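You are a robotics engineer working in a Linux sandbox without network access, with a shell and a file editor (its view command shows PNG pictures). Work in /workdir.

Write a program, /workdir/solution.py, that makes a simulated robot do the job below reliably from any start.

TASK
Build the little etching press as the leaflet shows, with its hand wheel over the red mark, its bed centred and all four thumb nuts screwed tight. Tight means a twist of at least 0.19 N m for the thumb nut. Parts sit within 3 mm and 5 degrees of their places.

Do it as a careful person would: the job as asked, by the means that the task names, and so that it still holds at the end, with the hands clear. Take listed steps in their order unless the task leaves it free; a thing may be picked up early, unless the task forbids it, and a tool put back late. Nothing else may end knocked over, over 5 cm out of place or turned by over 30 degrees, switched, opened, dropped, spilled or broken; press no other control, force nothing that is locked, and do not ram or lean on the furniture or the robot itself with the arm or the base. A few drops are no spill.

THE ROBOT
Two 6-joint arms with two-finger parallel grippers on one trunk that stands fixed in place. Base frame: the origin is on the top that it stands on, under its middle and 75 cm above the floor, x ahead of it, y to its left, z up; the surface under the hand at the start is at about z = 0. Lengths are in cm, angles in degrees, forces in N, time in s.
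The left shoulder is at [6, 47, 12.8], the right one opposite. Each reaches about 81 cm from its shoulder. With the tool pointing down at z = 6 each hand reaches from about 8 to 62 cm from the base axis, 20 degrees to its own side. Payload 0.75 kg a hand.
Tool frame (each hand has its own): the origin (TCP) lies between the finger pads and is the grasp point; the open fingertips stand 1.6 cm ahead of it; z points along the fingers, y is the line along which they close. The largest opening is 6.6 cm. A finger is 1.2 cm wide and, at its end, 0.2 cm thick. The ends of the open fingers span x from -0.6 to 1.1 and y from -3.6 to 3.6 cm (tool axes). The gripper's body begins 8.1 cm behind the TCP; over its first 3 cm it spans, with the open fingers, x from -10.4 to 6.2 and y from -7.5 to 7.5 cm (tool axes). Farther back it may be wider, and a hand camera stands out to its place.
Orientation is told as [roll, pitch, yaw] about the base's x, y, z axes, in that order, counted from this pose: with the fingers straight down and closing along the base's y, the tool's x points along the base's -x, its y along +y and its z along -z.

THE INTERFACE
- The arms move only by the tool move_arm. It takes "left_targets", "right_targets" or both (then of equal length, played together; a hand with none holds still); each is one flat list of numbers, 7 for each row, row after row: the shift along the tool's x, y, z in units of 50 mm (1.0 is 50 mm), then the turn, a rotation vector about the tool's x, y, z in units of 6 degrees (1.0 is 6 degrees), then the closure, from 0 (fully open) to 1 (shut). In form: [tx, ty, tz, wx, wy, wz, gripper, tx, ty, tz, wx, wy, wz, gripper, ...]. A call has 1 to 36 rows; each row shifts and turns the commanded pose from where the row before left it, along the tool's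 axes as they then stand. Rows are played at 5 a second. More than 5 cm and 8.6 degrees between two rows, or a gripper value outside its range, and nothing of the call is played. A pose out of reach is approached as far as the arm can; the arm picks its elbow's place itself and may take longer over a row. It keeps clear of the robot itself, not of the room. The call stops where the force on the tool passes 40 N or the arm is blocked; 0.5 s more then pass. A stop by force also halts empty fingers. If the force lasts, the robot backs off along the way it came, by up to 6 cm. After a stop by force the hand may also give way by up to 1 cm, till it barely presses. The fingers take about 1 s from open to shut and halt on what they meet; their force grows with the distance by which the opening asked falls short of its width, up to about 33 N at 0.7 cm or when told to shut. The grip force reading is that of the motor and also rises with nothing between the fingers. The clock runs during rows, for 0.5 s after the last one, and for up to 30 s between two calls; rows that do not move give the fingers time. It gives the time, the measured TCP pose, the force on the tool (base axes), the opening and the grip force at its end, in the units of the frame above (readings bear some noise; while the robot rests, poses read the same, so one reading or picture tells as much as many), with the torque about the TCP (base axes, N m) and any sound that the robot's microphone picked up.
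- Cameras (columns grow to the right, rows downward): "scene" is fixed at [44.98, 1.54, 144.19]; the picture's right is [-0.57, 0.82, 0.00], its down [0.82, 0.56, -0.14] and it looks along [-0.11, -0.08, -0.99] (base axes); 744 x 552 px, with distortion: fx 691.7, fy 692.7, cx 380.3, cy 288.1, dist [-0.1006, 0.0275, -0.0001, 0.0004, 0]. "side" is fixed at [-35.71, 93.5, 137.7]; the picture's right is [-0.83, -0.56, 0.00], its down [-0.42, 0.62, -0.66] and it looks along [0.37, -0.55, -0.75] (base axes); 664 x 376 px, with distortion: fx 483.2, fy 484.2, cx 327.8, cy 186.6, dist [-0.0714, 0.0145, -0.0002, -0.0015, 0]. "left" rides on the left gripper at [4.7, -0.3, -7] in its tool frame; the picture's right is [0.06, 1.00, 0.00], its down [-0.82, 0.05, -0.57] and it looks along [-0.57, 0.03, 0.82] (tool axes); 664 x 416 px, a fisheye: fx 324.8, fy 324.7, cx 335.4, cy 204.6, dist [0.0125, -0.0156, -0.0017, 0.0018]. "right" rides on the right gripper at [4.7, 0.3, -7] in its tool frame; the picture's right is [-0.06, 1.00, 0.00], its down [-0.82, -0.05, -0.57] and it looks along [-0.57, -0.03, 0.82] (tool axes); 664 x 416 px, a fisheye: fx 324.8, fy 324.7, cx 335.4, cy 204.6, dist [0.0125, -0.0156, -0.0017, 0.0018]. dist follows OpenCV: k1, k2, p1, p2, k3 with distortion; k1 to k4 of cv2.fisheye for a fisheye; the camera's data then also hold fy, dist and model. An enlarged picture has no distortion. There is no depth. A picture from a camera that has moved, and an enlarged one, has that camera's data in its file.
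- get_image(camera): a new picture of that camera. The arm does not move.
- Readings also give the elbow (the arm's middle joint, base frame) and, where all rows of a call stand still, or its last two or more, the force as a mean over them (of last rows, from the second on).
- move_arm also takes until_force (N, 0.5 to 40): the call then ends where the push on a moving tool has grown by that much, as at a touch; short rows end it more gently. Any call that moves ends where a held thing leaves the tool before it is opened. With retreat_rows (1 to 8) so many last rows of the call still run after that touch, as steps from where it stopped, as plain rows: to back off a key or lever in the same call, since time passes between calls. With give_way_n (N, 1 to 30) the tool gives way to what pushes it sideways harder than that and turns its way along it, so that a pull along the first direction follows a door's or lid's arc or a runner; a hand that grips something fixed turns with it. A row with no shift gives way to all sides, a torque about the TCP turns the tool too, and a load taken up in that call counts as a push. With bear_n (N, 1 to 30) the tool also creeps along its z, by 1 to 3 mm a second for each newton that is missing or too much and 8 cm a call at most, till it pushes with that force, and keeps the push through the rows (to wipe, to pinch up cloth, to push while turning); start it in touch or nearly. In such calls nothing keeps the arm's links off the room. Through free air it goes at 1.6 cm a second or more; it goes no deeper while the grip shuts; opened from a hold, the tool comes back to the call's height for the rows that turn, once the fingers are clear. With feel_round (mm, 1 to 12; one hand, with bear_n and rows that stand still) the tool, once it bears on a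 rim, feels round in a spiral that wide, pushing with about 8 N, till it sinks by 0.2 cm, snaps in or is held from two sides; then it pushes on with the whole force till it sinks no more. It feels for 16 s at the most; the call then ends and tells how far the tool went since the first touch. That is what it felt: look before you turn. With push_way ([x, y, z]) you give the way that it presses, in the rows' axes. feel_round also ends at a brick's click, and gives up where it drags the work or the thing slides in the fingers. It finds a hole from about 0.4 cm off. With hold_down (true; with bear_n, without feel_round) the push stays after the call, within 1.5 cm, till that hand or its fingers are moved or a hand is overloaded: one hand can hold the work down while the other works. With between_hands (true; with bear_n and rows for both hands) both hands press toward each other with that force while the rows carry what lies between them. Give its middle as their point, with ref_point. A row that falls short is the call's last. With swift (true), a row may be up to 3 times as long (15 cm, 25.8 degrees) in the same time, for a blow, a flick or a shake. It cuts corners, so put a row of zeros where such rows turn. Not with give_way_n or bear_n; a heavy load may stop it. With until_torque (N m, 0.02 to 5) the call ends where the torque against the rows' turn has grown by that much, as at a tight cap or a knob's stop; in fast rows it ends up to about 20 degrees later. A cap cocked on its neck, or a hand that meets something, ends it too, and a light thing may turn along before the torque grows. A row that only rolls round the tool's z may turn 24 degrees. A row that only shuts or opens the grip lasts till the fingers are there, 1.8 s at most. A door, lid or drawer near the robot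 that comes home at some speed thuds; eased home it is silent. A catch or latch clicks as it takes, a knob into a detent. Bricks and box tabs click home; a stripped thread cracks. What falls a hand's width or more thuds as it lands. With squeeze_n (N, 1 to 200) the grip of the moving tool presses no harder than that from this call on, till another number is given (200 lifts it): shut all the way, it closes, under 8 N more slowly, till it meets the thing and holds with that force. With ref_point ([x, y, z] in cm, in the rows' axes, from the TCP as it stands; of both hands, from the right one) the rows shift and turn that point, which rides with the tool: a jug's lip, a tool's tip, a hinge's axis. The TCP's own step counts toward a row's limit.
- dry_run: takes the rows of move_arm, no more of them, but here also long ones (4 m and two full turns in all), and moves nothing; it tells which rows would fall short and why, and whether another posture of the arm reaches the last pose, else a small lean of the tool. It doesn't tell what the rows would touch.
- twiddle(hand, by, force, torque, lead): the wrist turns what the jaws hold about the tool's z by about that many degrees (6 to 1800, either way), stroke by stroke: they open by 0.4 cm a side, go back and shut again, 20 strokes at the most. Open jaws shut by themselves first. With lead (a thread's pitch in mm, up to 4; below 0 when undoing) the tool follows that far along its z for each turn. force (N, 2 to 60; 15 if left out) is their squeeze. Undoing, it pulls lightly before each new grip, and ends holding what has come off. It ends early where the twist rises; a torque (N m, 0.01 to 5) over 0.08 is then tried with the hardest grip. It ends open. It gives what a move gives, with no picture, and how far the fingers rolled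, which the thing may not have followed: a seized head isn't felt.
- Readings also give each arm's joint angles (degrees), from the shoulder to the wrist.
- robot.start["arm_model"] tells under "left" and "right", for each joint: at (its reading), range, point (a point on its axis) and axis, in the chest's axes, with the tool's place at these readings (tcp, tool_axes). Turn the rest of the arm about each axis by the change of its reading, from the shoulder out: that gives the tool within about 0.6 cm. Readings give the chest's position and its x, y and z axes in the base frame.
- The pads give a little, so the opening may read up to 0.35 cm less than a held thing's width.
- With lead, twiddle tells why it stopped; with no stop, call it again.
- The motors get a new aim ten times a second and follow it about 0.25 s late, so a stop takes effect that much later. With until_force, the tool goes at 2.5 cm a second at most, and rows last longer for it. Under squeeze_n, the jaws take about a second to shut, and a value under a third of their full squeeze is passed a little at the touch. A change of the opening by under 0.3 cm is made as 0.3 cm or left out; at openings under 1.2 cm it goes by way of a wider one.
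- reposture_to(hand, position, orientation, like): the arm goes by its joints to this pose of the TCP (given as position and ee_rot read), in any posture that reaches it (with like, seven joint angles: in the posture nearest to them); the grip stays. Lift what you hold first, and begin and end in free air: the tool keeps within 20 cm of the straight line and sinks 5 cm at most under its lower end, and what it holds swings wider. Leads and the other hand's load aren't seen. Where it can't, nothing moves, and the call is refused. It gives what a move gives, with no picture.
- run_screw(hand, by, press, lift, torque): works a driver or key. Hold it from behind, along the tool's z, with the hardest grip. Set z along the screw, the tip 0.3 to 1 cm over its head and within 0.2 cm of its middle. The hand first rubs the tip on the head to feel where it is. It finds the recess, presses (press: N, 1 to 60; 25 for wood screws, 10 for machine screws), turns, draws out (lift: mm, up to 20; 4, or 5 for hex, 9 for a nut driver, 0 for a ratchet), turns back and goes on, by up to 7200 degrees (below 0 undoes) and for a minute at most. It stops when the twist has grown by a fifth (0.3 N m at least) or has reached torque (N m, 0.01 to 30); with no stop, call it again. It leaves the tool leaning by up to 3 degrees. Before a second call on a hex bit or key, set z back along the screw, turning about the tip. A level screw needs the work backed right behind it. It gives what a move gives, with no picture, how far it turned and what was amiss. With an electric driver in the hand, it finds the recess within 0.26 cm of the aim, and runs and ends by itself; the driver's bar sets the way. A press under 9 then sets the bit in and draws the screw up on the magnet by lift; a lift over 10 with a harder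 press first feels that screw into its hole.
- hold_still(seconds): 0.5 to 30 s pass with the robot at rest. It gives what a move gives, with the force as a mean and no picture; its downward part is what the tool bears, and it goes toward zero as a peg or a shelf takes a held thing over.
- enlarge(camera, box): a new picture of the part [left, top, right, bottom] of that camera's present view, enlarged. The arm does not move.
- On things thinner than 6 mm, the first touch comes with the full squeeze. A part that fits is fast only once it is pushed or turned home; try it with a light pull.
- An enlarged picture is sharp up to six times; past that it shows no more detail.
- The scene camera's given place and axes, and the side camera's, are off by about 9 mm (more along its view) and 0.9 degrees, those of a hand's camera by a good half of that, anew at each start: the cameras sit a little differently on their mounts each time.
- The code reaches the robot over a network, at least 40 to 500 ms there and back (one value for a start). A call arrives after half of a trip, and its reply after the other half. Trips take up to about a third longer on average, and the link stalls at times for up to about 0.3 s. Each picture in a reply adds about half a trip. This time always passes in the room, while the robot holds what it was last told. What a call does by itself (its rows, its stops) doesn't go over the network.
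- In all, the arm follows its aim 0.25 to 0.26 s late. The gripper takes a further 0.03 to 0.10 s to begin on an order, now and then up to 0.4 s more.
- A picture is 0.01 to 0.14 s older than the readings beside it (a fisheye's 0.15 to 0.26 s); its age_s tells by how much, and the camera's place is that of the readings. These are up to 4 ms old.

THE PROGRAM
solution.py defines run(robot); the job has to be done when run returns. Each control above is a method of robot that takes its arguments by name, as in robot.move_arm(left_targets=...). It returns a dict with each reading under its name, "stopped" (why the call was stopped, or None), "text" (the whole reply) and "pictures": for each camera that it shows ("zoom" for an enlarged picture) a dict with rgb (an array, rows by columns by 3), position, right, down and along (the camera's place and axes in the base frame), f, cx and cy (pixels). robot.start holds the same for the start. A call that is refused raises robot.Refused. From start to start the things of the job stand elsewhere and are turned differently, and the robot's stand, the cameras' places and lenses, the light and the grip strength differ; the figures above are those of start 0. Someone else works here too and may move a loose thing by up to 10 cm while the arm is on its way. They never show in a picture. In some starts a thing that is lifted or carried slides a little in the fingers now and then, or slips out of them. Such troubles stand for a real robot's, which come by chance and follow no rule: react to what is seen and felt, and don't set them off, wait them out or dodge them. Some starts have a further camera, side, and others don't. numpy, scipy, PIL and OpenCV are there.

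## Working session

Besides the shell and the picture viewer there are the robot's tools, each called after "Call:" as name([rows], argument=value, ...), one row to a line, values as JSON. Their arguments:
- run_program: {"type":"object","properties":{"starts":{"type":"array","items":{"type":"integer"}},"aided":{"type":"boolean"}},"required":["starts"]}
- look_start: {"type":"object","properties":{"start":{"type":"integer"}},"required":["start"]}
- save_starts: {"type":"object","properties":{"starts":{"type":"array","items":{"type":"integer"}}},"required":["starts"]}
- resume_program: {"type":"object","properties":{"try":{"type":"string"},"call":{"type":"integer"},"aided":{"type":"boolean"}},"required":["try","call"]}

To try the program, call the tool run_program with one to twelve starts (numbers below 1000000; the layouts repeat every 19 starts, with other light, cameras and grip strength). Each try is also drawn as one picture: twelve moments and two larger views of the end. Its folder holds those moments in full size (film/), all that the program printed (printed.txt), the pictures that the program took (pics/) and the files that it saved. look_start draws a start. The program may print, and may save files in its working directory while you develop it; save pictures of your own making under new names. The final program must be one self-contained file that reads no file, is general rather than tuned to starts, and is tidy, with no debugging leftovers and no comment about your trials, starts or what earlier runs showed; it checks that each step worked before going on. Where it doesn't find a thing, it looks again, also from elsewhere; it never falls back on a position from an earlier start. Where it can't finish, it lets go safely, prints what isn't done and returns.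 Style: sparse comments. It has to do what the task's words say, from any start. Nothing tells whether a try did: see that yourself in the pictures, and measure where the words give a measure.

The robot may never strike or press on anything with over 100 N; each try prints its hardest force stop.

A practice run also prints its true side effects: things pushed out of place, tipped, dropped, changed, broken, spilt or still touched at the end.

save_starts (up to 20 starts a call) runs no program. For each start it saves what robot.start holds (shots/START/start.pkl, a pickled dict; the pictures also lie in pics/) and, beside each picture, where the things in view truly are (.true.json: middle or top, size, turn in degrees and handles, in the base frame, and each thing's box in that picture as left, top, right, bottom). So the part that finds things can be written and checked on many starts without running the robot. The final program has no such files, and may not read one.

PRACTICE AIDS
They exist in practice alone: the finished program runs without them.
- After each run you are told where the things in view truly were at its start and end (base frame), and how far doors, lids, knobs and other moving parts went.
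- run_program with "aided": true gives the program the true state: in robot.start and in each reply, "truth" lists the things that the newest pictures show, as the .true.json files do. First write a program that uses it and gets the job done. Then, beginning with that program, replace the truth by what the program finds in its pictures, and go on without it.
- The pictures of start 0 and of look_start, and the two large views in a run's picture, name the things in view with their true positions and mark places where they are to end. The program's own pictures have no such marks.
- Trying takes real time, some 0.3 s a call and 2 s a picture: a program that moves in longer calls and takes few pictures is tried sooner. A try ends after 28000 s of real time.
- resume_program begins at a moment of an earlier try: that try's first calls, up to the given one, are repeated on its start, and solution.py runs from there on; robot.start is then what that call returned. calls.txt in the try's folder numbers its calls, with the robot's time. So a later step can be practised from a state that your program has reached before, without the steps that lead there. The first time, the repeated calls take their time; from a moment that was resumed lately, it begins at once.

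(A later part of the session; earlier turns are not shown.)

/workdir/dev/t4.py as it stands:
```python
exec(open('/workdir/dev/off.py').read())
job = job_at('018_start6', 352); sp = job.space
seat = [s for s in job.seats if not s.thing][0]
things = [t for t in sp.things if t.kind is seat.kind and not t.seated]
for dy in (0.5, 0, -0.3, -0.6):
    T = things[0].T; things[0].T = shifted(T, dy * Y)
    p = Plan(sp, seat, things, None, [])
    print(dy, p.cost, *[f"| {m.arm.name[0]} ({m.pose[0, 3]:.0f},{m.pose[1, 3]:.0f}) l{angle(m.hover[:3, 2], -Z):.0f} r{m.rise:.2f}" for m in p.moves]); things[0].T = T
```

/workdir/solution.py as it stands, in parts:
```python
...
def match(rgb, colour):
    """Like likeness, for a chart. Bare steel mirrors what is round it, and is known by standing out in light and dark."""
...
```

Call:
run_program(starts=[226,240,241,242,243,244,245,246,247,248], aided=false)

```text
start 226: the program ran to its end; ended at 2113 s after 1399 calls; force stops 0; side effects: none; picture: runs/037_start226/film.png
truly, at the start (base frame, cm): bearing block middle [51.4, 21.5, 2.1], turned 49.0 degrees; bearing block middle [44.7, 37.1, 0.9], turned -82.0 degrees; bearing block middle [29.7, 10.8, 2.3], turned -76.0 degrees; bearing block middle [27.3, 21.5, 2.3], turned -90.0 degrees; lower press roller middle [37.9, 12.0, 2.6], turned -180.0 degrees; thin bed roller middle [35.8, 27.0, 2.0], turned -180.0 degrees; thin bed roller middle [41.8, 27.0, 2.0], turned -180.0 degrees; spacer sleeve middle [23.4, -32.2, 1.5], turned 138.0 degrees; spacer sleeve middle [51.2, -29.5, 0.7], turned 92.0 degrees; spacer sleeve middle [19.2, -43.9, 0.7], turned 65.0 degrees; spacer sleeve middle [20.1, -38.4, 0.7], turned -95.0 degrees; press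 bed middle [34.3, -19.2, 1.4], turned 95.0 degrees; top press roller middle [39.9, -36.6, 3.9], turned -180.0 degrees; bridge bar middle [27.3, 26.5, 1.3], turned -90.0 degrees; bridge bar middle [27.0, 35.8, 1.1], turned 146.0 degrees; thumb nut middle [18.1, -15.7, 0.9], turned 106.0 degrees
truly, at the end (base frame, cm): bearing block middle [32.8, -11.6, 3.5], turned 90.0 degrees; bearing block middle [32.9, -1.5, 7.9], turned -90.0 degrees; bearing block middle [32.7, -1.5, 3.5], turned -90.0 degrees; bearing block middle [32.8, -11.6, 7.9], turned -89.0 degrees; lower press roller middle [32.8, -6.6, 4.3], turned 180.0 degrees; thin bed roller middle [40.3, -6.4, 5.0], turned -180.0 degrees; thin bed roller middle [25.3, -6.5, 5.0], turned 0.0 degrees; spacer sleeve middle [29.8, -11.5, 5.7], turned 4.0 degrees; spacer sleeve middle [35.8, -1.5, 5.7], turned -98.0 degrees; spacer sleeve middle [29.8, -1.5, 5.7], turned -37.0 degrees; spacer sleeve middle [35.8, -11.5, 5.7], turned -83.0 degrees; press bed middle [32.8, -6.5, 6.4], turned 90.0 degrees; top press roller middle [32.8, -8.1, 8.7], turned 179.0 degrees; bridge bar middle [32.7, -11.6, 9.9], turned 90.0 degrees; bridge bar middle [32.7, -1.5, 9.9], turned 89.0 degrees; thumb nut middle [29.8, -1.5, 11.2], turned 32.0 degrees

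start 240: the program ran to its end; ended at 1940 s after 1370 calls; force stops 0; side effects: none; picture: runs/037_start240/film.png
truly, at the start (base frame, cm): bearing block middle [27.1, 16.2, 2.3], turned 171.0 degrees; bearing block middle [47.3, 30.9, 2.3], turned -157.0 degrees; bearing block middle [18.0, 23.0, 1.9], turned 66.0 degrees; bearing block middle [46.4, 20.2, 2.3], turned -45.0 degrees; lower press roller middle [37.9, 17.0, 2.6], turned -180.0 degrees; thin bed roller middle [35.8, 32.0, 2.0], turned -180.0 degrees; thin bed roller middle [41.8, 32.0, 2.0], turned -180.0 degrees; spacer sleeve middle [29.6, -28.2, 1.5], turned 176.0 degrees; spacer sleeve middle [31.8, -24.6, 1.5], turned 162.0 degrees; spacer sleeve middle [25.4, -40.2, 1.5], turned 111.0 degrees; spacer sleeve middle [18.0, -35.6, 0.7], turned -10.0 degrees; press bed middle [33.3, -16.3, 1.4], turned -90.0 degrees; top press roller middle [39.9, -31.6, 3.9], turned -180.0 degrees; bridge bar middle [29.0, 28.6, 1.3], turned 106.0 degrees; bridge bar middle [27.8, 40.2, 1.2], turned 6.0 degrees; thumb nut middle [48.2, -12.2, 1.7], turned 159.0 degrees
truly, at the end (base frame, cm): bearing block middle [32.8, 3.6, 3.5], turned 90.0 degrees; bearing block middle [32.8, -6.5, 3.5], turned -90.0 degrees; bearing block middle [32.9, 3.5, 7.9], turned -91.0 degrees; bearing block middle [32.7, -6.6, 7.9], turned -90.0 degrees; lower press roller middle [32.8, -1.5, 4.3], turned 180.0 degrees; thin bed roller middle [40.3, -1.6, 5.0], turned 0.0 degrees; thin bed roller middle [25.3, -1.4, 5.0], turned 0.0 degrees; spacer sleeve middle [35.8, -6.5, 5.7], turned -35.0 degrees; spacer sleeve middle [29.8, 3.5, 5.7], turned -70.0 degrees; spacer sleeve middle [29.8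, -6.5, 5.7], turned 66.0 degrees; spacer sleeve middle [35.9, 3.5, 5.7], turned -175.0 degrees; press bed middle [32.7, -1.5, 6.4], turned 90.0 degrees; top press roller middle [32.8, -3.3, 8.7], turned 179.0 degrees; bridge bar middle [32.8, -6.6, 9.9], turned -90.0 degrees; bridge bar middle [32.9, 3.5, 9.9], turned -91.0 degrees; thumb nut middle [35.8, -6.5, 11.2], turned 171.0 degrees

start 241: the program ran to its end; ended at 1864 s after 1149 calls; force stops 0; side effects: none; picture: runs/037_start241/film.png
truly, at the start (base frame, cm): bearing block middle [13.7, 14.5, 1.5], turned -16.0 degrees; bearing block middle [42.3, 39.0, 2.3], turned 35.0 degrees; bearing block middle [23.1, 17.2, 2.3], turned -61.0 degrees; bearing block middle [17.8, 24.1, 2.3], turned -86.0 degrees; lower press roller middle [32.9, 17.0, 2.6], turned -180.0 degrees; thin bed roller middle [30.8, 32.0, 2.0], turned -180.0 degrees; thin bed roller middle [36.8, 32.0, 2.0], turned -180.0 degrees; spacer sleeve middle [35.4, -45.4, 0.7], turned 2.0 degrees; spacer sleeve middle [13.8, -22.4, 0.7], turned 166.0 degrees; spacer sleeve middle [17.8, -45.2, 0.7], turned -72.0 degrees; spacer sleeve middle [13.5, -37.0, 0.7], turned -175.0 degrees; press bed middle [25.5, -15.1, 1.4], turned 100.0 degrees; top press roller middle [34.9, -31.6, 3.9], turned -180.0 degrees; bridge bar middle [22.3, 31.5, 1.3], turned -90.0 degrees; bridge bar middle [27.6, 41.0, 1.1], turned 50.0 degrees; thumb nut middle [41.5, -16.7, 1.7], turned -48.0 degrees
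truly, at the end (base frame, cm): bearing block middle [27.9, -6.5, 3.5], turned 90.0 degrees; bearing block middle [27.8, 3.5, 7.9], turned -91.0 degrees; bearing block middle [27.8, -6.6, 7.9], turned -90.0 degrees; bearing block middle [27.9, 3.6, 3.5], turned -90.0 degrees; lower press roller middle [27.9, -1.4, 4.3], turned 0.0 degrees; thin bed roller middle [35.3, -1.5, 5.0], turned 0.0 degrees; thin bed roller middle [20.3, -1.4, 5.0], turned -1.0 degrees; spacer sleeve middle [24.8, -6.6, 5.7], turned -133.0 degrees; spacer sleeve middle [24.8, 3.5, 5.7], turned -80.0 degrees; spacer sleeve middle [30.8, 3.5, 5.7], turned -160.0 degrees; spacer sleeve middle [30.8, -6.6, 5.7], turned -56.0 degrees; press bed middle [27.8, -1.6, 6.4], turned 90.0 degrees; top press roller middle [27.8, -3.2, 8.7], turned 180.0 degrees; bridge bar middle [27.8, 3.5, 9.9], turned -91.0 degrees; bridge bar middle [27.8, -6.5, 9.9], turned -91.0 degrees; thumb nut middle [30.8, -6.5, 11.2], turned 82.0 degrees

start 242: the program ran to its end; ended at 2028 s after 1244 calls; force stops 0; side effects: none; picture: runs/037_start242/film.png
truly, at the start (base frame, cm): bearing block middle [47.4, 8.1, 2.3], turned -9.0 degrees; bearing block middle [27.3, 11.5, 2.3], turned -90.0 degrees; bearing block middle [27.3, 16.5, 2.3], turned -90.0 degrees; bearing block middle [18.6, 16.6, 1.5], turned 4.0 degrees; lower press roller middle [37.8, 12.0, 2.6], turned -180.0 degrees; thin bed roller middle [35.8, 27.0, 2.0], turned -180.0 degrees; thin bed roller middle [41.8, 27.0, 2.0], turned -180.0 degrees; spacer sleeve middle [18.2, -18.5, 0.7], turned -14.0 degrees; spacer sleeve middle [20.2, -30.5, 0.7], turned 47.0 degrees; spacer sleeve middle [25.4, -47.0, 1.5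], turned -126.0 degrees; spacer sleeve middle [18.9, -43.6, 0.7], turned 103.0 degrees; press bed middle [36.4, -22.0, 1.4], turned -103.0 degrees; top press roller middle [39.9, -36.6, 3.9], turned -180.0 degrees; bridge bar middle [27.3, 26.5, 1.3], turned -90.0 degrees; bridge bar middle [29.3, 36.8, 1.0], turned 144.0 degrees; thumb nut middle [45.9, -39.1, 1.7], turned -160.0 degrees
truly, at the end (base frame, cm): bearing block middle [32.8, -1.5, 7.9], turned 90.0 degrees; bearing block middle [32.8, -1.4, 3.5], turned -90.0 degrees; bearing block middle [32.8, -11.5, 7.9], turned 89.0 degrees; bearing block middle [32.8, -11.6, 3.5], turned 90.0 degrees; lower press roller middle [32.8, -6.4, 4.3], turned -180.0 degrees; thin bed roller middle [25.3, -6.7, 5.0], turned 0.0 degrees; thin bed roller middle [40.3, -6.5, 5.0], turned 0.0 degrees; spacer sleeve middle [29.8, -11.6, 5.7], turned -24.0 degrees; spacer sleeve middle [29.8, -1.5, 5.7], turned -25.0 degrees; spacer sleeve middle [35.9, -11.5, 5.7], turned 132.0 degrees; spacer sleeve middle [35.9, -1.5, 5.7], turned -3.0 degrees; press bed middle [32.7, -6.5, 6.4], turned -90.0 degrees; top press roller middle [32.8, -8.1, 8.7], turned -180.0 degrees; bridge bar middle [32.8, -11.5, 9.9], turned 89.0 degrees; bridge bar middle [32.7, -1.5, 9.9], turned 89.0 degrees; thumb nut middle [29.8, -11.5, 11.2], turned 27.0 degrees

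start 243: the program ran to its end; ended at 2130 s after 1219 calls; force stops 0; side effects: none; picture: runs/037_start243/film.png
truly, at the start (base frame, cm): bearing block middle [42.3, 15.7, 2.3], turned -94.0 degrees; bearing block middle [13.8, 6.3, 1.5], turned -9.0 degrees; bearing block middle [22.3, 21.5, 2.3], turned -90.0 degrees; bearing block middle [40.9, 27.9, 2.3], turned -12.0 degrees; lower press roller middle [32.8, 17.0, 2.6], turned -180.0 degrees; thin bed roller middle [30.8, 32.0, 2.0], turned -180.0 degrees; thin bed roller middle [36.8, 32.0, 2.0], turned -180.0 degrees; spacer sleeve middle [41.8, -30.8, 1.5], turned 93.0 degrees; spacer sleeve middle [40.4, -8.2, 1.5], turned -177.0 degrees; spacer sleeve middle [19.9, -49.7, 0.7], turned 52.0 degrees; spacer sleeve middle [13.8, -34.6, 0.7], turned 135.0 degrees; press bed middle [28.3, -16.3, 1.4], turned -90.0 degrees; top press roller middle [34.9, -31.6, 3.9], turned -180.0 degrees; bridge bar middle [22.3, 29.3, 1.3], turned 179.0 degrees; bridge bar middle [26.8, 40.9, 1.1], turned -167.0 degrees; thumb nut middle [42.7, -35.0, 1.7], turned -49.0 degrees
truly, at the end (base frame, cm): bearing block middle [27.8, 3.5, 3.5], turned 90.0 degrees; bearing block middle [27.8, 3.5, 7.9], turned 89.0 degrees; bearing block middle [27.8, -6.6, 3.5], turned 90.0 degrees; bearing block middle [27.7, -6.6, 7.9], turned 90.0 degrees; lower press roller middle [27.8, -1.5, 4.3], turned 180.0 degrees; thin bed roller middle [35.3, -1.5, 5.0], turned 180.0 degrees; thin bed roller middle [20.4, -1.4, 5.0], turned 0.0 degrees; spacer sleeve middle [24.8, -6.5, 5.7], turned -179.0 degrees; spacer sleeve middle [24.8, 3.5, 5.7], turned 72.0 degrees; spacer sleeve middle [30.8,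 -6.6, 5.7], turned -172.0 degrees; spacer sleeve middle [30.8, 3.4, 5.7], turned -26.0 degrees; press bed middle [27.9, -1.5, 6.4], turned 90.0 degrees; top press roller middle [27.8, -3.1, 8.7], turned 180.0 degrees; bridge bar middle [27.8, 3.5, 9.9], turned 89.0 degrees; bridge bar middle [27.9, -6.6, 9.9], turned 90.0 degrees; thumb nut middle [24.8, 3.5, 11.2], turned -66.0 degrees

start 244: the program ran to its end; ended at 2029 s after 1236 calls; force stops 0; side effects: none; picture: runs/037_start244/film.png
truly, at the start (base frame, cm): bearing block middle [33.0, 12.1, 2.3], turned -9.0 degrees; bearing block middle [45.6, 20.2, 2.3], turned -172.0 degrees; bearing block middle [25.2, 14.7, 2.3], turned -51.0 degrees; bearing block middle [27.3, 21.5, 2.3], turned -90.0 degrees; lower press roller middle [37.8, 12.0, 2.6], turned -180.0 degrees; thin bed roller middle [35.8, 27.0, 2.0], turned -180.0 degrees; thin bed roller middle [41.8, 27.0, 2.0], turned -180.0 degrees; spacer sleeve middle [45.9, -10.1, 1.5], turned -48.0 degrees; spacer sleeve middle [18.2, -19.5, 0.7], turned -59.0 degrees; spacer sleeve middle [17.9, -40.0, 0.7], turned 146.0 degrees; spacer sleeve middle [20.9, -51.6, 0.7], turned -104.0 degrees; press bed middle [33.3, -21.3, 1.4], turned -90.0 degrees; top press roller middle [39.9, -36.6, 3.9], turned -180.0 degrees; bridge bar middle [27.3, 26.5, 1.3], turned -90.0 degrees; bridge bar middle [35.2, 44.3, 0.5], turned 4.0 degrees; thumb nut middle [32.9, -29.5, 1.7], turned -30.0 degrees
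truly, at the end (base frame, cm): bearing block middle [32.8, -11.5, 7.9], turned 90.0 degrees; bearing block middle [32.8, -1.4, 7.9], turned 90.0 degrees; bearing block middle [32.8, -11.5, 3.5], turned 90.0 degrees; bearing block middle [32.8, -1.4, 3.5], turned -90.0 degrees; lower press roller middle [32.8, -6.6, 4.3], turned 180.0 degrees; thin bed roller middle [25.3, -6.5, 5.0], turned 0.0 degrees; thin bed roller middle [40.3, -6.4, 5.0], turned 0.0 degrees; spacer sleeve middle [29.9, -1.5, 5.7], turned 21.0 degrees; spacer sleeve middle [29.9, -11.4, 5.7], turned -115.0 degrees; spacer sleeve middle [35.9, -1.5, 5.7], turned -37.0 degrees; spacer sleeve middle [35.8, -11.5, 5.7], turned -164.0 degrees; press bed middle [32.8, -6.5, 6.4], turned 90.0 degrees; top press roller middle [32.7, -8.0, 8.7], turned 180.0 degrees; bridge bar middle [32.9, -1.4, 9.9], turned 89.0 degrees; bridge bar middle [32.9, -11.5, 9.9], turned 90.0 degrees; thumb nut middle [29.8, -1.4, 11.3], turned -11.0 degrees

start 245: the program ran to its end; ended at 2359 s after 1312 calls; force stops 0; side effects: none; picture: runs/037_start245/film.png
truly, at the start (base frame, cm): bearing block middle [51.4, 21.5, 2.1], turned 49.0 degrees; bearing block middle [44.7, 37.1, 0.9], turned -82.0 degrees; bearing block middle [29.7, 10.8, 2.3], turned -76.0 degrees; bearing block middle [27.3, 21.5, 2.3], turned -90.0 degrees; lower press roller middle [37.9, 12.0, 2.6], turned -180.0 degrees; thin bed roller middle [35.8, 27.0, 2.0], turned -180.0 degrees; thin bed roller middle [41.8, 27.0, 2.0], turned -180.0 degrees; spacer sleeve middle [23.4, -32.2, 1.5], turned 138.0 degrees; spacer sleeve middle [51.2, -29.5, 0.7], turned 92.0 degrees; spacer sleeve middle [19.2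, -43.9, 0.7], turned 65.0 degrees; spacer sleeve middle [20.1, -38.4, 0.7], turned -95.0 degrees; press bed middle [34.3, -19.2, 1.4], turned 95.0 degrees; top press roller middle [39.9, -36.6, 3.9], turned -180.0 degrees; bridge bar middle [27.3, 26.5, 1.3], turned -90.0 degrees; bridge bar middle [27.0, 35.8, 1.1], turned 146.0 degrees; thumb nut middle [18.1, -15.7, 0.9], turned 106.0 degrees
truly, at the end (base frame, cm): bearing block middle [32.8, -1.5, 3.5], turned 90.0 degrees; bearing block middle [32.8, -1.5, 7.9], turned 89.0 degrees; bearing block middle [32.8, -11.6, 3.5], turned 90.0 degrees; bearing block middle [32.8, -11.6, 7.9], turned -90.0 degrees; lower press roller middle [32.7, -6.6, 4.3], turned -180.0 degrees; thin bed roller middle [40.3, -6.5, 5.0], turned 180.0 degrees; thin bed roller middle [25.3, -6.6, 5.0], turned 0.0 degrees; spacer sleeve middle [29.8, -11.4, 5.7], turned -82.0 degrees; spacer sleeve middle [35.9, -1.5, 5.7], turned -53.0 degrees; spacer sleeve middle [29.8, -1.5, 5.7], turned -127.0 degrees; spacer sleeve middle [35.7, -11.5, 5.7], turned -68.0 degrees; press bed middle [32.9, -6.4, 6.4], turned -90.0 degrees; top press roller middle [32.8, -8.2, 8.7], turned -180.0 degrees; bridge bar middle [32.9, -11.5, 9.9], turned 89.0 degrees; bridge bar middle [32.7, -1.5, 9.9], turned 89.0 degrees; thumb nut middle [29.8, -1.5, 11.2], turned -125.0 degrees

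start 246: the program ran to its end; ended at 2095 s after 1223 calls; force stops 0; side effects: none; picture: runs/037_start246/film.png
truly, at the start (base frame, cm): bearing block middle [50.9, 28.4, 2.1], turned -128.0 degrees; bearing block middle [27.3, 11.5, 2.3], turned -90.0 degrees; bearing block middle [44.1, 17.7, 2.3], turned 180.0 degrees; bearing block middle [26.1, 17.8, 2.3], turned -131.0 degrees; lower press roller middle [37.9, 12.0, 2.6], turned -180.0 degrees; thin bed roller middle [35.8, 27.0, 2.0], turned -180.0 degrees; thin bed roller middle [41.8, 27.0, 2.0], turned -180.0 degrees; spacer sleeve middle [49.2, -15.9, 1.5], turned -52.0 degrees; spacer sleeve middle [18.4, -22.7, 0.7], turned 97.0 degrees; spacer sleeve middle [16.4, -38.8, 0.7], turned 141.0 degrees; spacer sleeve middle [19.7, -48.9, 0.7], turned 2.0 degrees; press bed middle [33.3, -21.3, 1.4], turned -90.0 degrees; top press roller middle [39.9, -36.6, 3.9], turned -180.0 degrees; bridge bar middle [27.3, 26.5, 1.3], turned -90.0 degrees; bridge bar middle [34.8, 37.9, 0.9], turned -25.0 degrees; thumb nut middle [47.3, -28.7, 1.7], turned 30.0 degrees
truly, at the end (base frame, cm): bearing block middle [32.8, -1.4, 3.5], turned -90.0 degrees; bearing block middle [32.8, -1.5, 7.9], turned -90.0 degrees; bearing block middle [32.8, -11.5, 7.9], turned 89.0 degrees; bearing block middle [32.8, -11.5, 3.5], turned -90.0 degrees; lower press roller middle [32.7, -6.5, 4.3], turned -180.0 degrees; thin bed roller middle [25.3, -6.5, 5.0], turned 0.0 degrees; thin bed roller middle [40.3, -6.4, 5.0], turned 0.0 degrees; spacer sleeve middle [29.8, -1.4, 5.7], turned -34.0 degrees; spacer sleeve middle [29.8, -11.5, 5.7], turned 86.0 degrees; spacer sleeve middle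 [35.8, -1.6, 5.7], turned 28.0 degrees; spacer sleeve middle [35.8, -11.5, 5.7], turned 168.0 degrees; press bed middle [32.8, -6.4, 6.4], turned -90.0 degrees; top press roller middle [32.8, -8.2, 8.7], turned 180.0 degrees; bridge bar middle [32.7, -11.6, 9.9], turned 90.0 degrees; bridge bar middle [32.8, -1.5, 9.9], turned -91.0 degrees; thumb nut middle [35.8, -1.5, 11.2], turned -158.0 degrees

start 247: the program ran to its end; ended at 1776 s after 1192 calls; force stops 0; side effects: none; picture: runs/037_start247/film.png
truly, at the start (base frame, cm): bearing block middle [46.6, 22.7, 2.3], turned -156.0 degrees; bearing block middle [25.2, 6.6, 2.3], turned -76.0 degrees; bearing block middle [47.3, 11.6, 2.3], turned 42.0 degrees; bearing block middle [23.7, 21.1, 2.3], turned 93.0 degrees; lower press roller middle [37.9, 12.0, 2.6], turned -180.0 degrees; thin bed roller middle [35.8, 27.0, 2.0], turned -180.0 degrees; thin bed roller middle [41.8, 27.0, 2.0], turned -180.0 degrees; spacer sleeve middle [18.7, -23.3, 0.7], turned -77.0 degrees; spacer sleeve middle [19.1, -11.5, 0.7], turned 97.0 degrees; spacer sleeve middle [19.5, -52.6, 0.7], turned 31.0 degrees; spacer sleeve middle [18.6, -39.9, 0.7], turned -1.0 degrees; press bed middle [33.3, -21.3, 1.4], turned -90.0 degrees; top press roller middle [39.9, -36.6, 3.9], turned -180.0 degrees; bridge bar middle [27.3, 26.5, 1.3], turned -90.0 degrees; bridge bar middle [29.3, 34.4, 1.3], turned 91.0 degrees; thumb nut middle [12.1, -13.5, 0.9], turned -154.0 degrees
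truly, at the end (base frame, cm): bearing block middle [32.8, -1.5, 3.5], turned 90.0 degrees; bearing block middle [32.8, -11.6, 3.5], turned 90.0 degrees; bearing block middle [32.8, -1.5, 7.9], turned 90.0 degrees; bearing block middle [32.8, -11.6, 7.9], turned 90.0 degrees; lower press roller middle [32.8, -6.5, 4.3], turned -180.0 degrees; thin bed roller middle [25.3, -6.5, 5.0], turned 0.0 degrees; thin bed roller middle [40.3, -6.6, 5.0], turned 0.0 degrees; spacer sleeve middle [29.8, -11.5, 5.7], turned 26.0 degrees; spacer sleeve middle [29.7, -1.5, 5.7], turned -145.0 degrees; spacer sleeve middle [35.8, -1.5, 5.7], turned -73.0 degrees; spacer sleeve middle [35.8, -11.5, 5.7], turned -12.0 degrees; press bed middle [32.7, -6.4, 6.4], turned -90.0 degrees; top press roller middle [32.8, -8.0, 8.7], turned 180.0 degrees; bridge bar middle [32.7, -1.6, 9.9], turned 89.0 degrees; bridge bar middle [32.7, -11.6, 9.9], turned 90.0 degrees; thumb nut middle [35.8, -11.5, 11.2], turned -68.0 degrees

start 248: the program ran to its end; ended at 1805 s after 1260 calls; force stops 0; side effects: none; picture: runs/037_start248/film.png
truly, at the start (base frame, cm): bearing block middle [45.4, 6.0, 2.3], turned 76.0 degrees; bearing block middle [47.7, 21.2, 2.3], turned 179.0 degrees; bearing block middle [18.6, 7.9, 0.9], turned -64.0 degrees; bearing block middle [19.9, 18.1, 2.1], turned 102.0 degrees; lower press roller middle [37.9, 12.0, 2.6], turned 180.0 degrees; thin bed roller middle [35.8, 27.0, 2.0], turned 180.0 degrees; thin bed roller middle [41.8, 27.0, 2.0], turned 180.0 degrees; spacer sleeve middle [49.0, -39.9, 1.5], turned 97.0 degrees; spacer sleeve middle [18.2, -8.9, 0.7], turned 162.0 degrees; spacer sleeve middle [25.1, -40.6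, 1.5], turned 11.0 degrees; spacer sleeve middle [18.3, -42.3, 0.7], turned -27.0 degrees; press bed middle [33.3, -21.3, 1.4], turned -90.0 degrees; top press roller middle [39.9, -36.6, 3.9], turned -180.0 degrees; bridge bar middle [27.8, 39.2, 0.5], turned -9.0 degrees; bridge bar middle [27.3, 31.5, 1.3], turned -90.0 degrees; thumb nut middle [48.9, -20.5, 1.7], turned 36.0 degrees
truly, at the end (base frame, cm): bearing block middle [32.8, -11.6, 7.9], turned 90.0 degrees; bearing block middle [32.8, -11.6, 3.5], turned 90.0 degrees; bearing block middle [32.8, -1.5, 7.9], turned -91.0 degrees; bearing block middle [32.7, -1.6, 3.5], turned -90.0 degrees; lower press roller middle [32.8, -6.4, 4.3], turned -180.0 degrees; thin bed roller middle [25.3, -6.7, 5.0], turned 0.0 degrees; thin bed roller middle [40.3, -6.6, 5.0], turned 180.0 degrees; spacer sleeve middle [35.8, -11.6, 5.7], turned 123.0 degrees; spacer sleeve middle [29.8, -1.5, 5.7], turned 149.0 degrees; spacer sleeve middle [29.8, -11.5, 5.7], turned 23.0 degrees; spacer sleeve middle [35.8, -1.6, 5.7], turned -120.0 degrees; press bed middle [32.9, -6.6, 6.4], turned 90.0 degrees; top press roller middle [32.8, -8.1, 8.7], turned 180.0 degrees; bridge bar middle [32.8, -11.6, 9.9], turned 90.0 degrees; bridge bar middle [32.7, -1.6, 9.9], turned 89.0 degrees; thumb nut middle [35.8, -11.5, 11.2], turned -170.0 degrees
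```

```bash
cd /workdir; cmp solution.py final_v13.py && echo same; ls runs | tail -12
```

```text
same
036_start228
036_start233
037_start226
037_start240
037_start241
037_start242
037_start243
037_start244
037_start245
037_start246
037_start247
037_start248
```

Call:
run_program(starts=[249,250], aided=false)

```text
start 249: the program ran to its end; ended at 2090 s after 1219 calls; force stops 0; side effects: none; picture: runs/038_start249/film.png
truly, at the start (base frame, cm): bearing block middle [22.2, 11.7, 2.3], turned 76.0 degrees; bearing block middle [45.3, 14.7, 2.3], turned 37.0 degrees; bearing block middle [27.6, 24.4, 2.3], turned 71.0 degrees; bearing block middle [51.4, 31.8, 2.0], turned 139.0 degrees; lower press roller middle [37.9, 17.0, 2.6], turned 180.0 degrees; thin bed roller middle [35.8, 32.0, 2.0], turned 180.0 degrees; thin bed roller middle [41.8, 32.0, 2.0], turned 180.0 degrees; spacer sleeve middle [49.0, -15.4, 1.5], turned 73.0 degrees; spacer sleeve middle [18.1, -24.8, 0.7], turned 25.0 degrees; spacer sleeve middle [18.7, -33.1, 0.7], turned 66.0 degrees; spacer sleeve middle [12.1, -34.5, 0.7], turned 87.0 degrees; press bed middle [22.9, -14.9, 1.4], turned -81.0 degrees; top press roller middle [39.9, -31.6, 3.9], turned -180.0 degrees; bridge bar middle [27.1, 35.5, 1.3], turned 107.0 degrees; bridge bar middle [27.4, 49.3, 0.5], turned -106.0 degrees; thumb nut middle [48.6, -32.9, 1.7], turned 163.0 degrees
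truly, at the end (base frame, cm): bearing block middle [32.9, 3.5, 3.5], turned -91.0 degrees; bearing block middle [32.9, -6.6, 7.9], turned -90.0 degrees; bearing block middle [32.9, -6.6, 3.5], turned 90.0 degrees; bearing block middle [32.8, 3.5, 7.9], turned 90.0 degrees; lower press roller middle [32.9, -1.5, 4.3], turned -180.0 degrees; thin bed roller middle [25.4, -1.6, 5.0], turned 0.0 degrees; thin bed roller middle [40.3, -1.6, 5.0], turned -1.0 degrees; spacer sleeve middle [29.8, 3.5, 5.7], turned 59.0 degrees; spacer sleeve middle [29.8, -6.6, 5.7], turned -124.0 degrees; spacer sleeve middle [35.9, -6.6, 5.7], turned 126.0 degrees; spacer sleeve middle [35.9, 3.4, 5.7], turned -78.0 degrees; press bed middle [32.9, -1.6, 6.4], turned -90.0 degrees; top press roller middle [32.8, -3.1, 8.7], turned -179.0 degrees; bridge bar middle [32.8, 3.5, 9.9], turned 90.0 degrees; bridge bar middle [32.9, -6.6, 9.9], turned -90.0 degrees; thumb nut middle [29.8, -6.5, 11.2], turned -34.0 degrees

start 250: the program ran to its end; ended at 2241 s after 1428 calls; force stops 0; side effects: none; picture: runs/038_start250/film.png
truly, at the start (base frame, cm): bearing block middle [30.7, 24.5, 2.3], turned 32.0 degrees; bearing block middle [20.3, 21.1, 2.1], turned 43.0 degrees; bearing block middle [48.2, 15.0, 2.3], turned -27.0 degrees; bearing block middle [47.1, 28.8, 2.3], turned -23.0 degrees; lower press roller middle [37.8, 17.0, 2.6], turned -180.0 degrees; thin bed roller middle [35.8, 32.0, 2.0], turned -180.0 degrees; thin bed roller middle [41.8, 32.0, 2.0], turned -180.0 degrees; spacer sleeve middle [46.5, 1.2, 1.5], turned 90.0 degrees; spacer sleeve middle [47.8, -31.3, 1.5], turned -174.0 degrees; spacer sleeve middle [7.0, -32.0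, 0.7], turned -85.0 degrees; spacer sleeve middle [20.7, -32.9, 0.7], turned -91.0 degrees; press bed middle [36.6, -15.2, 1.4], turned -94.0 degrees; top press roller middle [39.9, -31.6, 3.9], turned -180.0 degrees; bridge bar middle [27.6, 33.3, 1.3], turned 77.0 degrees; bridge bar middle [28.0, 41.9, 1.0], turned 157.0 degrees; thumb nut middle [33.8, -23.2, 1.7], turned -120.0 degrees
truly, at the end (base frame, cm): bearing block middle [32.8, 3.6, 3.5], turned -90.0 degrees; bearing block middle [32.7, -6.5, 3.5], turned 90.0 degrees; bearing block middle [32.8, -6.5, 7.9], turned 90.0 degrees; bearing block middle [32.8, 3.5, 7.9], turned 89.0 degrees; lower press roller middle [32.8, -1.4, 4.3], turned 180.0 degrees; thin bed roller middle [25.3, -1.3, 5.0], turned 180.0 degrees; thin bed roller middle [40.3, -1.5, 5.0], turned 180.0 degrees; spacer sleeve middle [29.8, 3.5, 5.7], turned -58.0 degrees; spacer sleeve middle [29.8, -6.4, 5.7], turned -32.0 degrees; spacer sleeve middle [35.8, -6.4, 5.7], turned -9.0 degrees; spacer sleeve middle [35.8, 3.5, 5.7], turned -114.0 degrees; press bed middle [32.9, -1.4, 6.4], turned -91.0 degrees; top press roller middle [32.8, -3.2, 8.7], turned -180.0 degrees; bridge bar middle [32.8, 3.5, 9.9], turned 89.0 degrees; bridge bar middle [32.7, -6.5, 9.9], turned 90.0 degrees; thumb nut middle [35.8, 3.5, 11.2], turned 52.0 degrees
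```

```bash
cd /workdir; for d in runs/037_start24* runs/038_start*; do echo "== $d: $(wc -c < $d/printed.txt) bytes: $(head -c 400 $d/printed.txt)"; done; ls runs/038_start249; ls runs/038_start249/film; ls runs/038_start249/pics | tail -8; tail -30 runs/038_start249/calls.txt | cut -c1-160; cat /tmp/t4.py; cat dev/mont.py
```

```text
== runs/037_start240: 0 bytes: 
== runs/037_start241: 0 bytes: 
== runs/037_start242: 0 bytes: 
== runs/037_start243: 0 bytes: 
== runs/037_start244: 0 bytes: 
== runs/037_start245: 0 bytes: 
== runs/037_start246: 0 bytes: 
== runs/037_start247: 0 bytes: 
== runs/037_start248: 0 bytes: 
== runs/038_start249: 0 bytes: 
== runs/038_start250: 0 bytes: 
calls.txt
film
film.png
pics
printed.txt
solution.py
00_0s.png
01_50s.png
02_102s.png
03_166s.png
04_305s.png
05_480s.png
06_735s.png
07_908s.png
08_1120s.png
09_1388s.png
10_1716s.png
11_2090s.png
986_right.json
986_right.png
987_zoom.json
987_zoom.png
997_right.json
997_right.png
998_zoom.json
998_zoom.png
1190 2043.0 s hold_still
1191 2043.3 s get_image
1192 2043.8 s enlarge
1193 2045.5 s move_arm
1194 2046.5 s reposture_to
1195 2054.0 s move_arm
1196 2055.1 s reposture_to
1197 2056.1 s move_arm
1198 2057.1 s move_arm
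1199 2058.2 s move_arm
1200 2059.2 s move_arm
1201 2060.3 s move_arm
1202 2061.3 s move_arm
1203 2062.3 s move_arm
1204 2063.3 s reposture_to
1205 2064.6 s move_arm
1206 2066.9 s move_arm
1207 2068.2 s hold_still
1208 2068.5 s get_image
1209 2069.0 s enlarge
1210 2070.3 s reposture_to
1211 2071.9 s move_arm
1212 2073.3 s move_arm
1213 2077.7 s move_arm
1214 2081.5 s move_arm
1215 2082.8 s hold_still
1216 2083.1 s get_image
1217 2083.6 s enlarge
1218 2086.1 s move_arm
1219 2089.9 s move_arm
exec(open('/workdir/dev/off.py').read())
for s in (216,211,219,213,218,210):
    run=f'032_start{s}'
    files=sorted((f for f in glob.glob(f'/workdir/runs/{run}/pics/*.png')), key=lambda f: int(os.path.basename(f).split('_')[0]))[-2:]
    views=[jview(f) for f in files]
    d=pickle.load(open('shots/0/start.pkl','rb'))
    class R: start=d
    job=Job(R); sp=job.space
    B=frame((32.8,-6.5 if s%19 in (1,4) else -1.5,2)); sp.B=B
    for seat in job.seats:
        t=Thing(seat.kind,B@shifted(seat.T,-0.8*Z*(seat.kind is NUT))); t.seated=True; sp.things.append(t)
    for k in range(4):
        fit=job.spot_base(views[0])
        if fit: break
    if not fit: print(s,'no base'); continue
    for v in views: v.T=B@inv(fit.T)@v.T
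    bed=[t for t in sp.things if t.kind is BED][0]
    f=Fit(views,BASE.shape,B,loose(0.06,0.2),views[0].T[:3,3],sp.placed()[1:],search=False)
    for v in views: v.T=B@inv(f.T)@v.T
    g=lengthwise(Fit(views,bed.shape,bed.T,loose((0.5,0.06,0.05),0.5,B),others=sp.placed([bed])))
    print(s,'%.2f %.2f %.2f'%(fit.score,f.score,g.score),(inv(B)@g.T)[:3,3])
import sys, cv2, numpy as np
out, ncol, scale = sys.argv[1], int(sys.argv[2]), float(sys.argv[3])
ims=[]
for f in sys.argv[4:]:
    im=cv2.imread(f)
    if im is None: print('missing',f); continue
    im=cv2.resize(im,None,fx=scale,fy=scale,interpolation=cv2.INTER_AREA if scale<1 else cv2.INTER_CUBIC)
    cv2.putText(im,f.split('/')[-1][:-4],(5,16),0,0.55,(0,255,0),1); ims.append(im)
H=max(i.shape[0] for i in ims); W=max(i.shape[1] for i in ims)
ims=[cv2.copyMakeBorder(i,0,H-i.shape[0],0,W-i.shape[1],0) for i in ims]
while len(ims)%ncol: ims.append(np.zeros_like(ims[0]))
cv2.imwrite(out,np.vstack([np.hstack(ims[i:i+ncol]) for i in range(0,len(ims),ncol)]))
```

View /workdir/runs/038_start250/film.png

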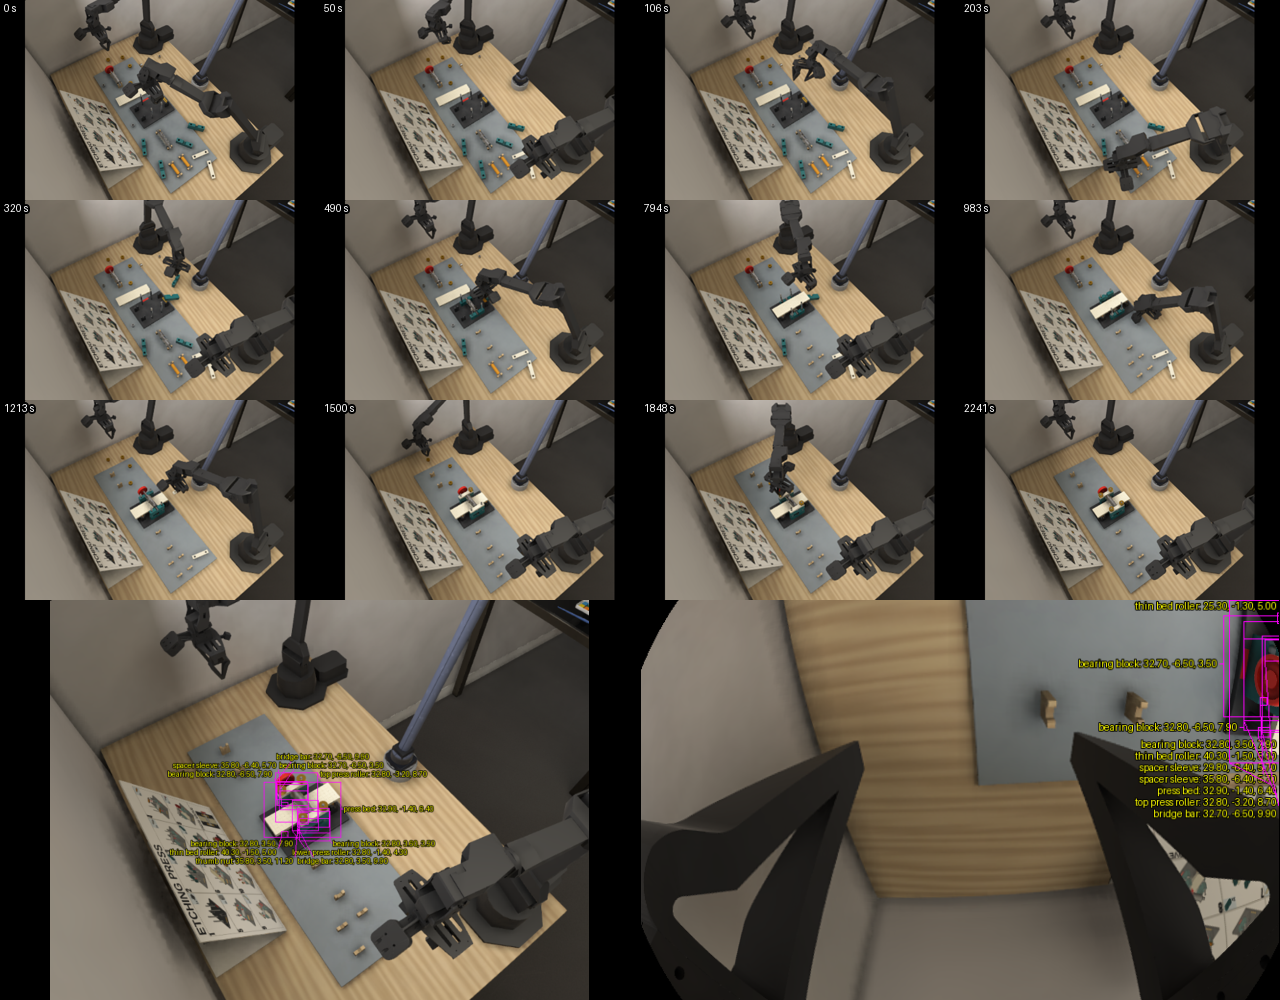

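```bash
cd /workdir; fs=""; for d in runs/037_start24[1-8] runs/038_start*; do f=$(ls $d/pics | grep zoom.png | sort -n | tail -1); s=${d##*start}; cp $d/pics/$f /tmp/end_$s.png; fs="$fs /tmp/end_$s.png"; done; python3 dev/mont.py /tmp/ends.png 4 0.7 $fs
python3 - <<'E'
import glob,re
for d in sorted(glob.glob('/workdir/runs/037_start24[1-8]')+glob.glob('/workdir/runs/038_start*')):
    L=[l.split() for l in open(d+'/calls.txt') if re.match(r'\d+ ',l)]
    c=[(float(l[1]),l[3]) for l in L]
    lone=[t for i,(t,n) in enumerate(c) if n=='get_image' and (i+1>=len(c) or c[i+1][1]!='enlarge')]
    groups=[]
    for t in lone:
        if groups and t-groups[-1][-1]<40: groups[-1].append(t)
        else: groups.append([t])
    print(d[-3:],len(c),c[-1][0],[(int(g[0]),len(g)) for g in groups])
E
grep -n "0\.3[0-9]\|TIGHT" solution.py | grep -i "tight\|twist\|torque" | head
```

```text
241 1149 1864.2 [(9, 32), (1415, 2)]
242 1244 2027.7 [(10, 32), (798, 2)]
243 1219 2129.8 [(11, 32), (248, 3)]
244 1236 2028.5 [(10, 32)]
245 1312 2358.7 [(12, 32)]
246 1223 2094.6 [(12, 32), (288, 2), (333, 2)]
247 1192 1776.2 [(10, 32)]
248 1260 1804.5 [(9, 31), (239, 2)]
249 1219 2089.9 [(10, 32)]
250 1428 2241.4 [(11, 32), (270, 2)]
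2008:        nut, twist_wanted, reached = seat.thing, 0.37, 0
2026:                    twist_wanted = max(twist_wanted - 0.02, 0.31)
```

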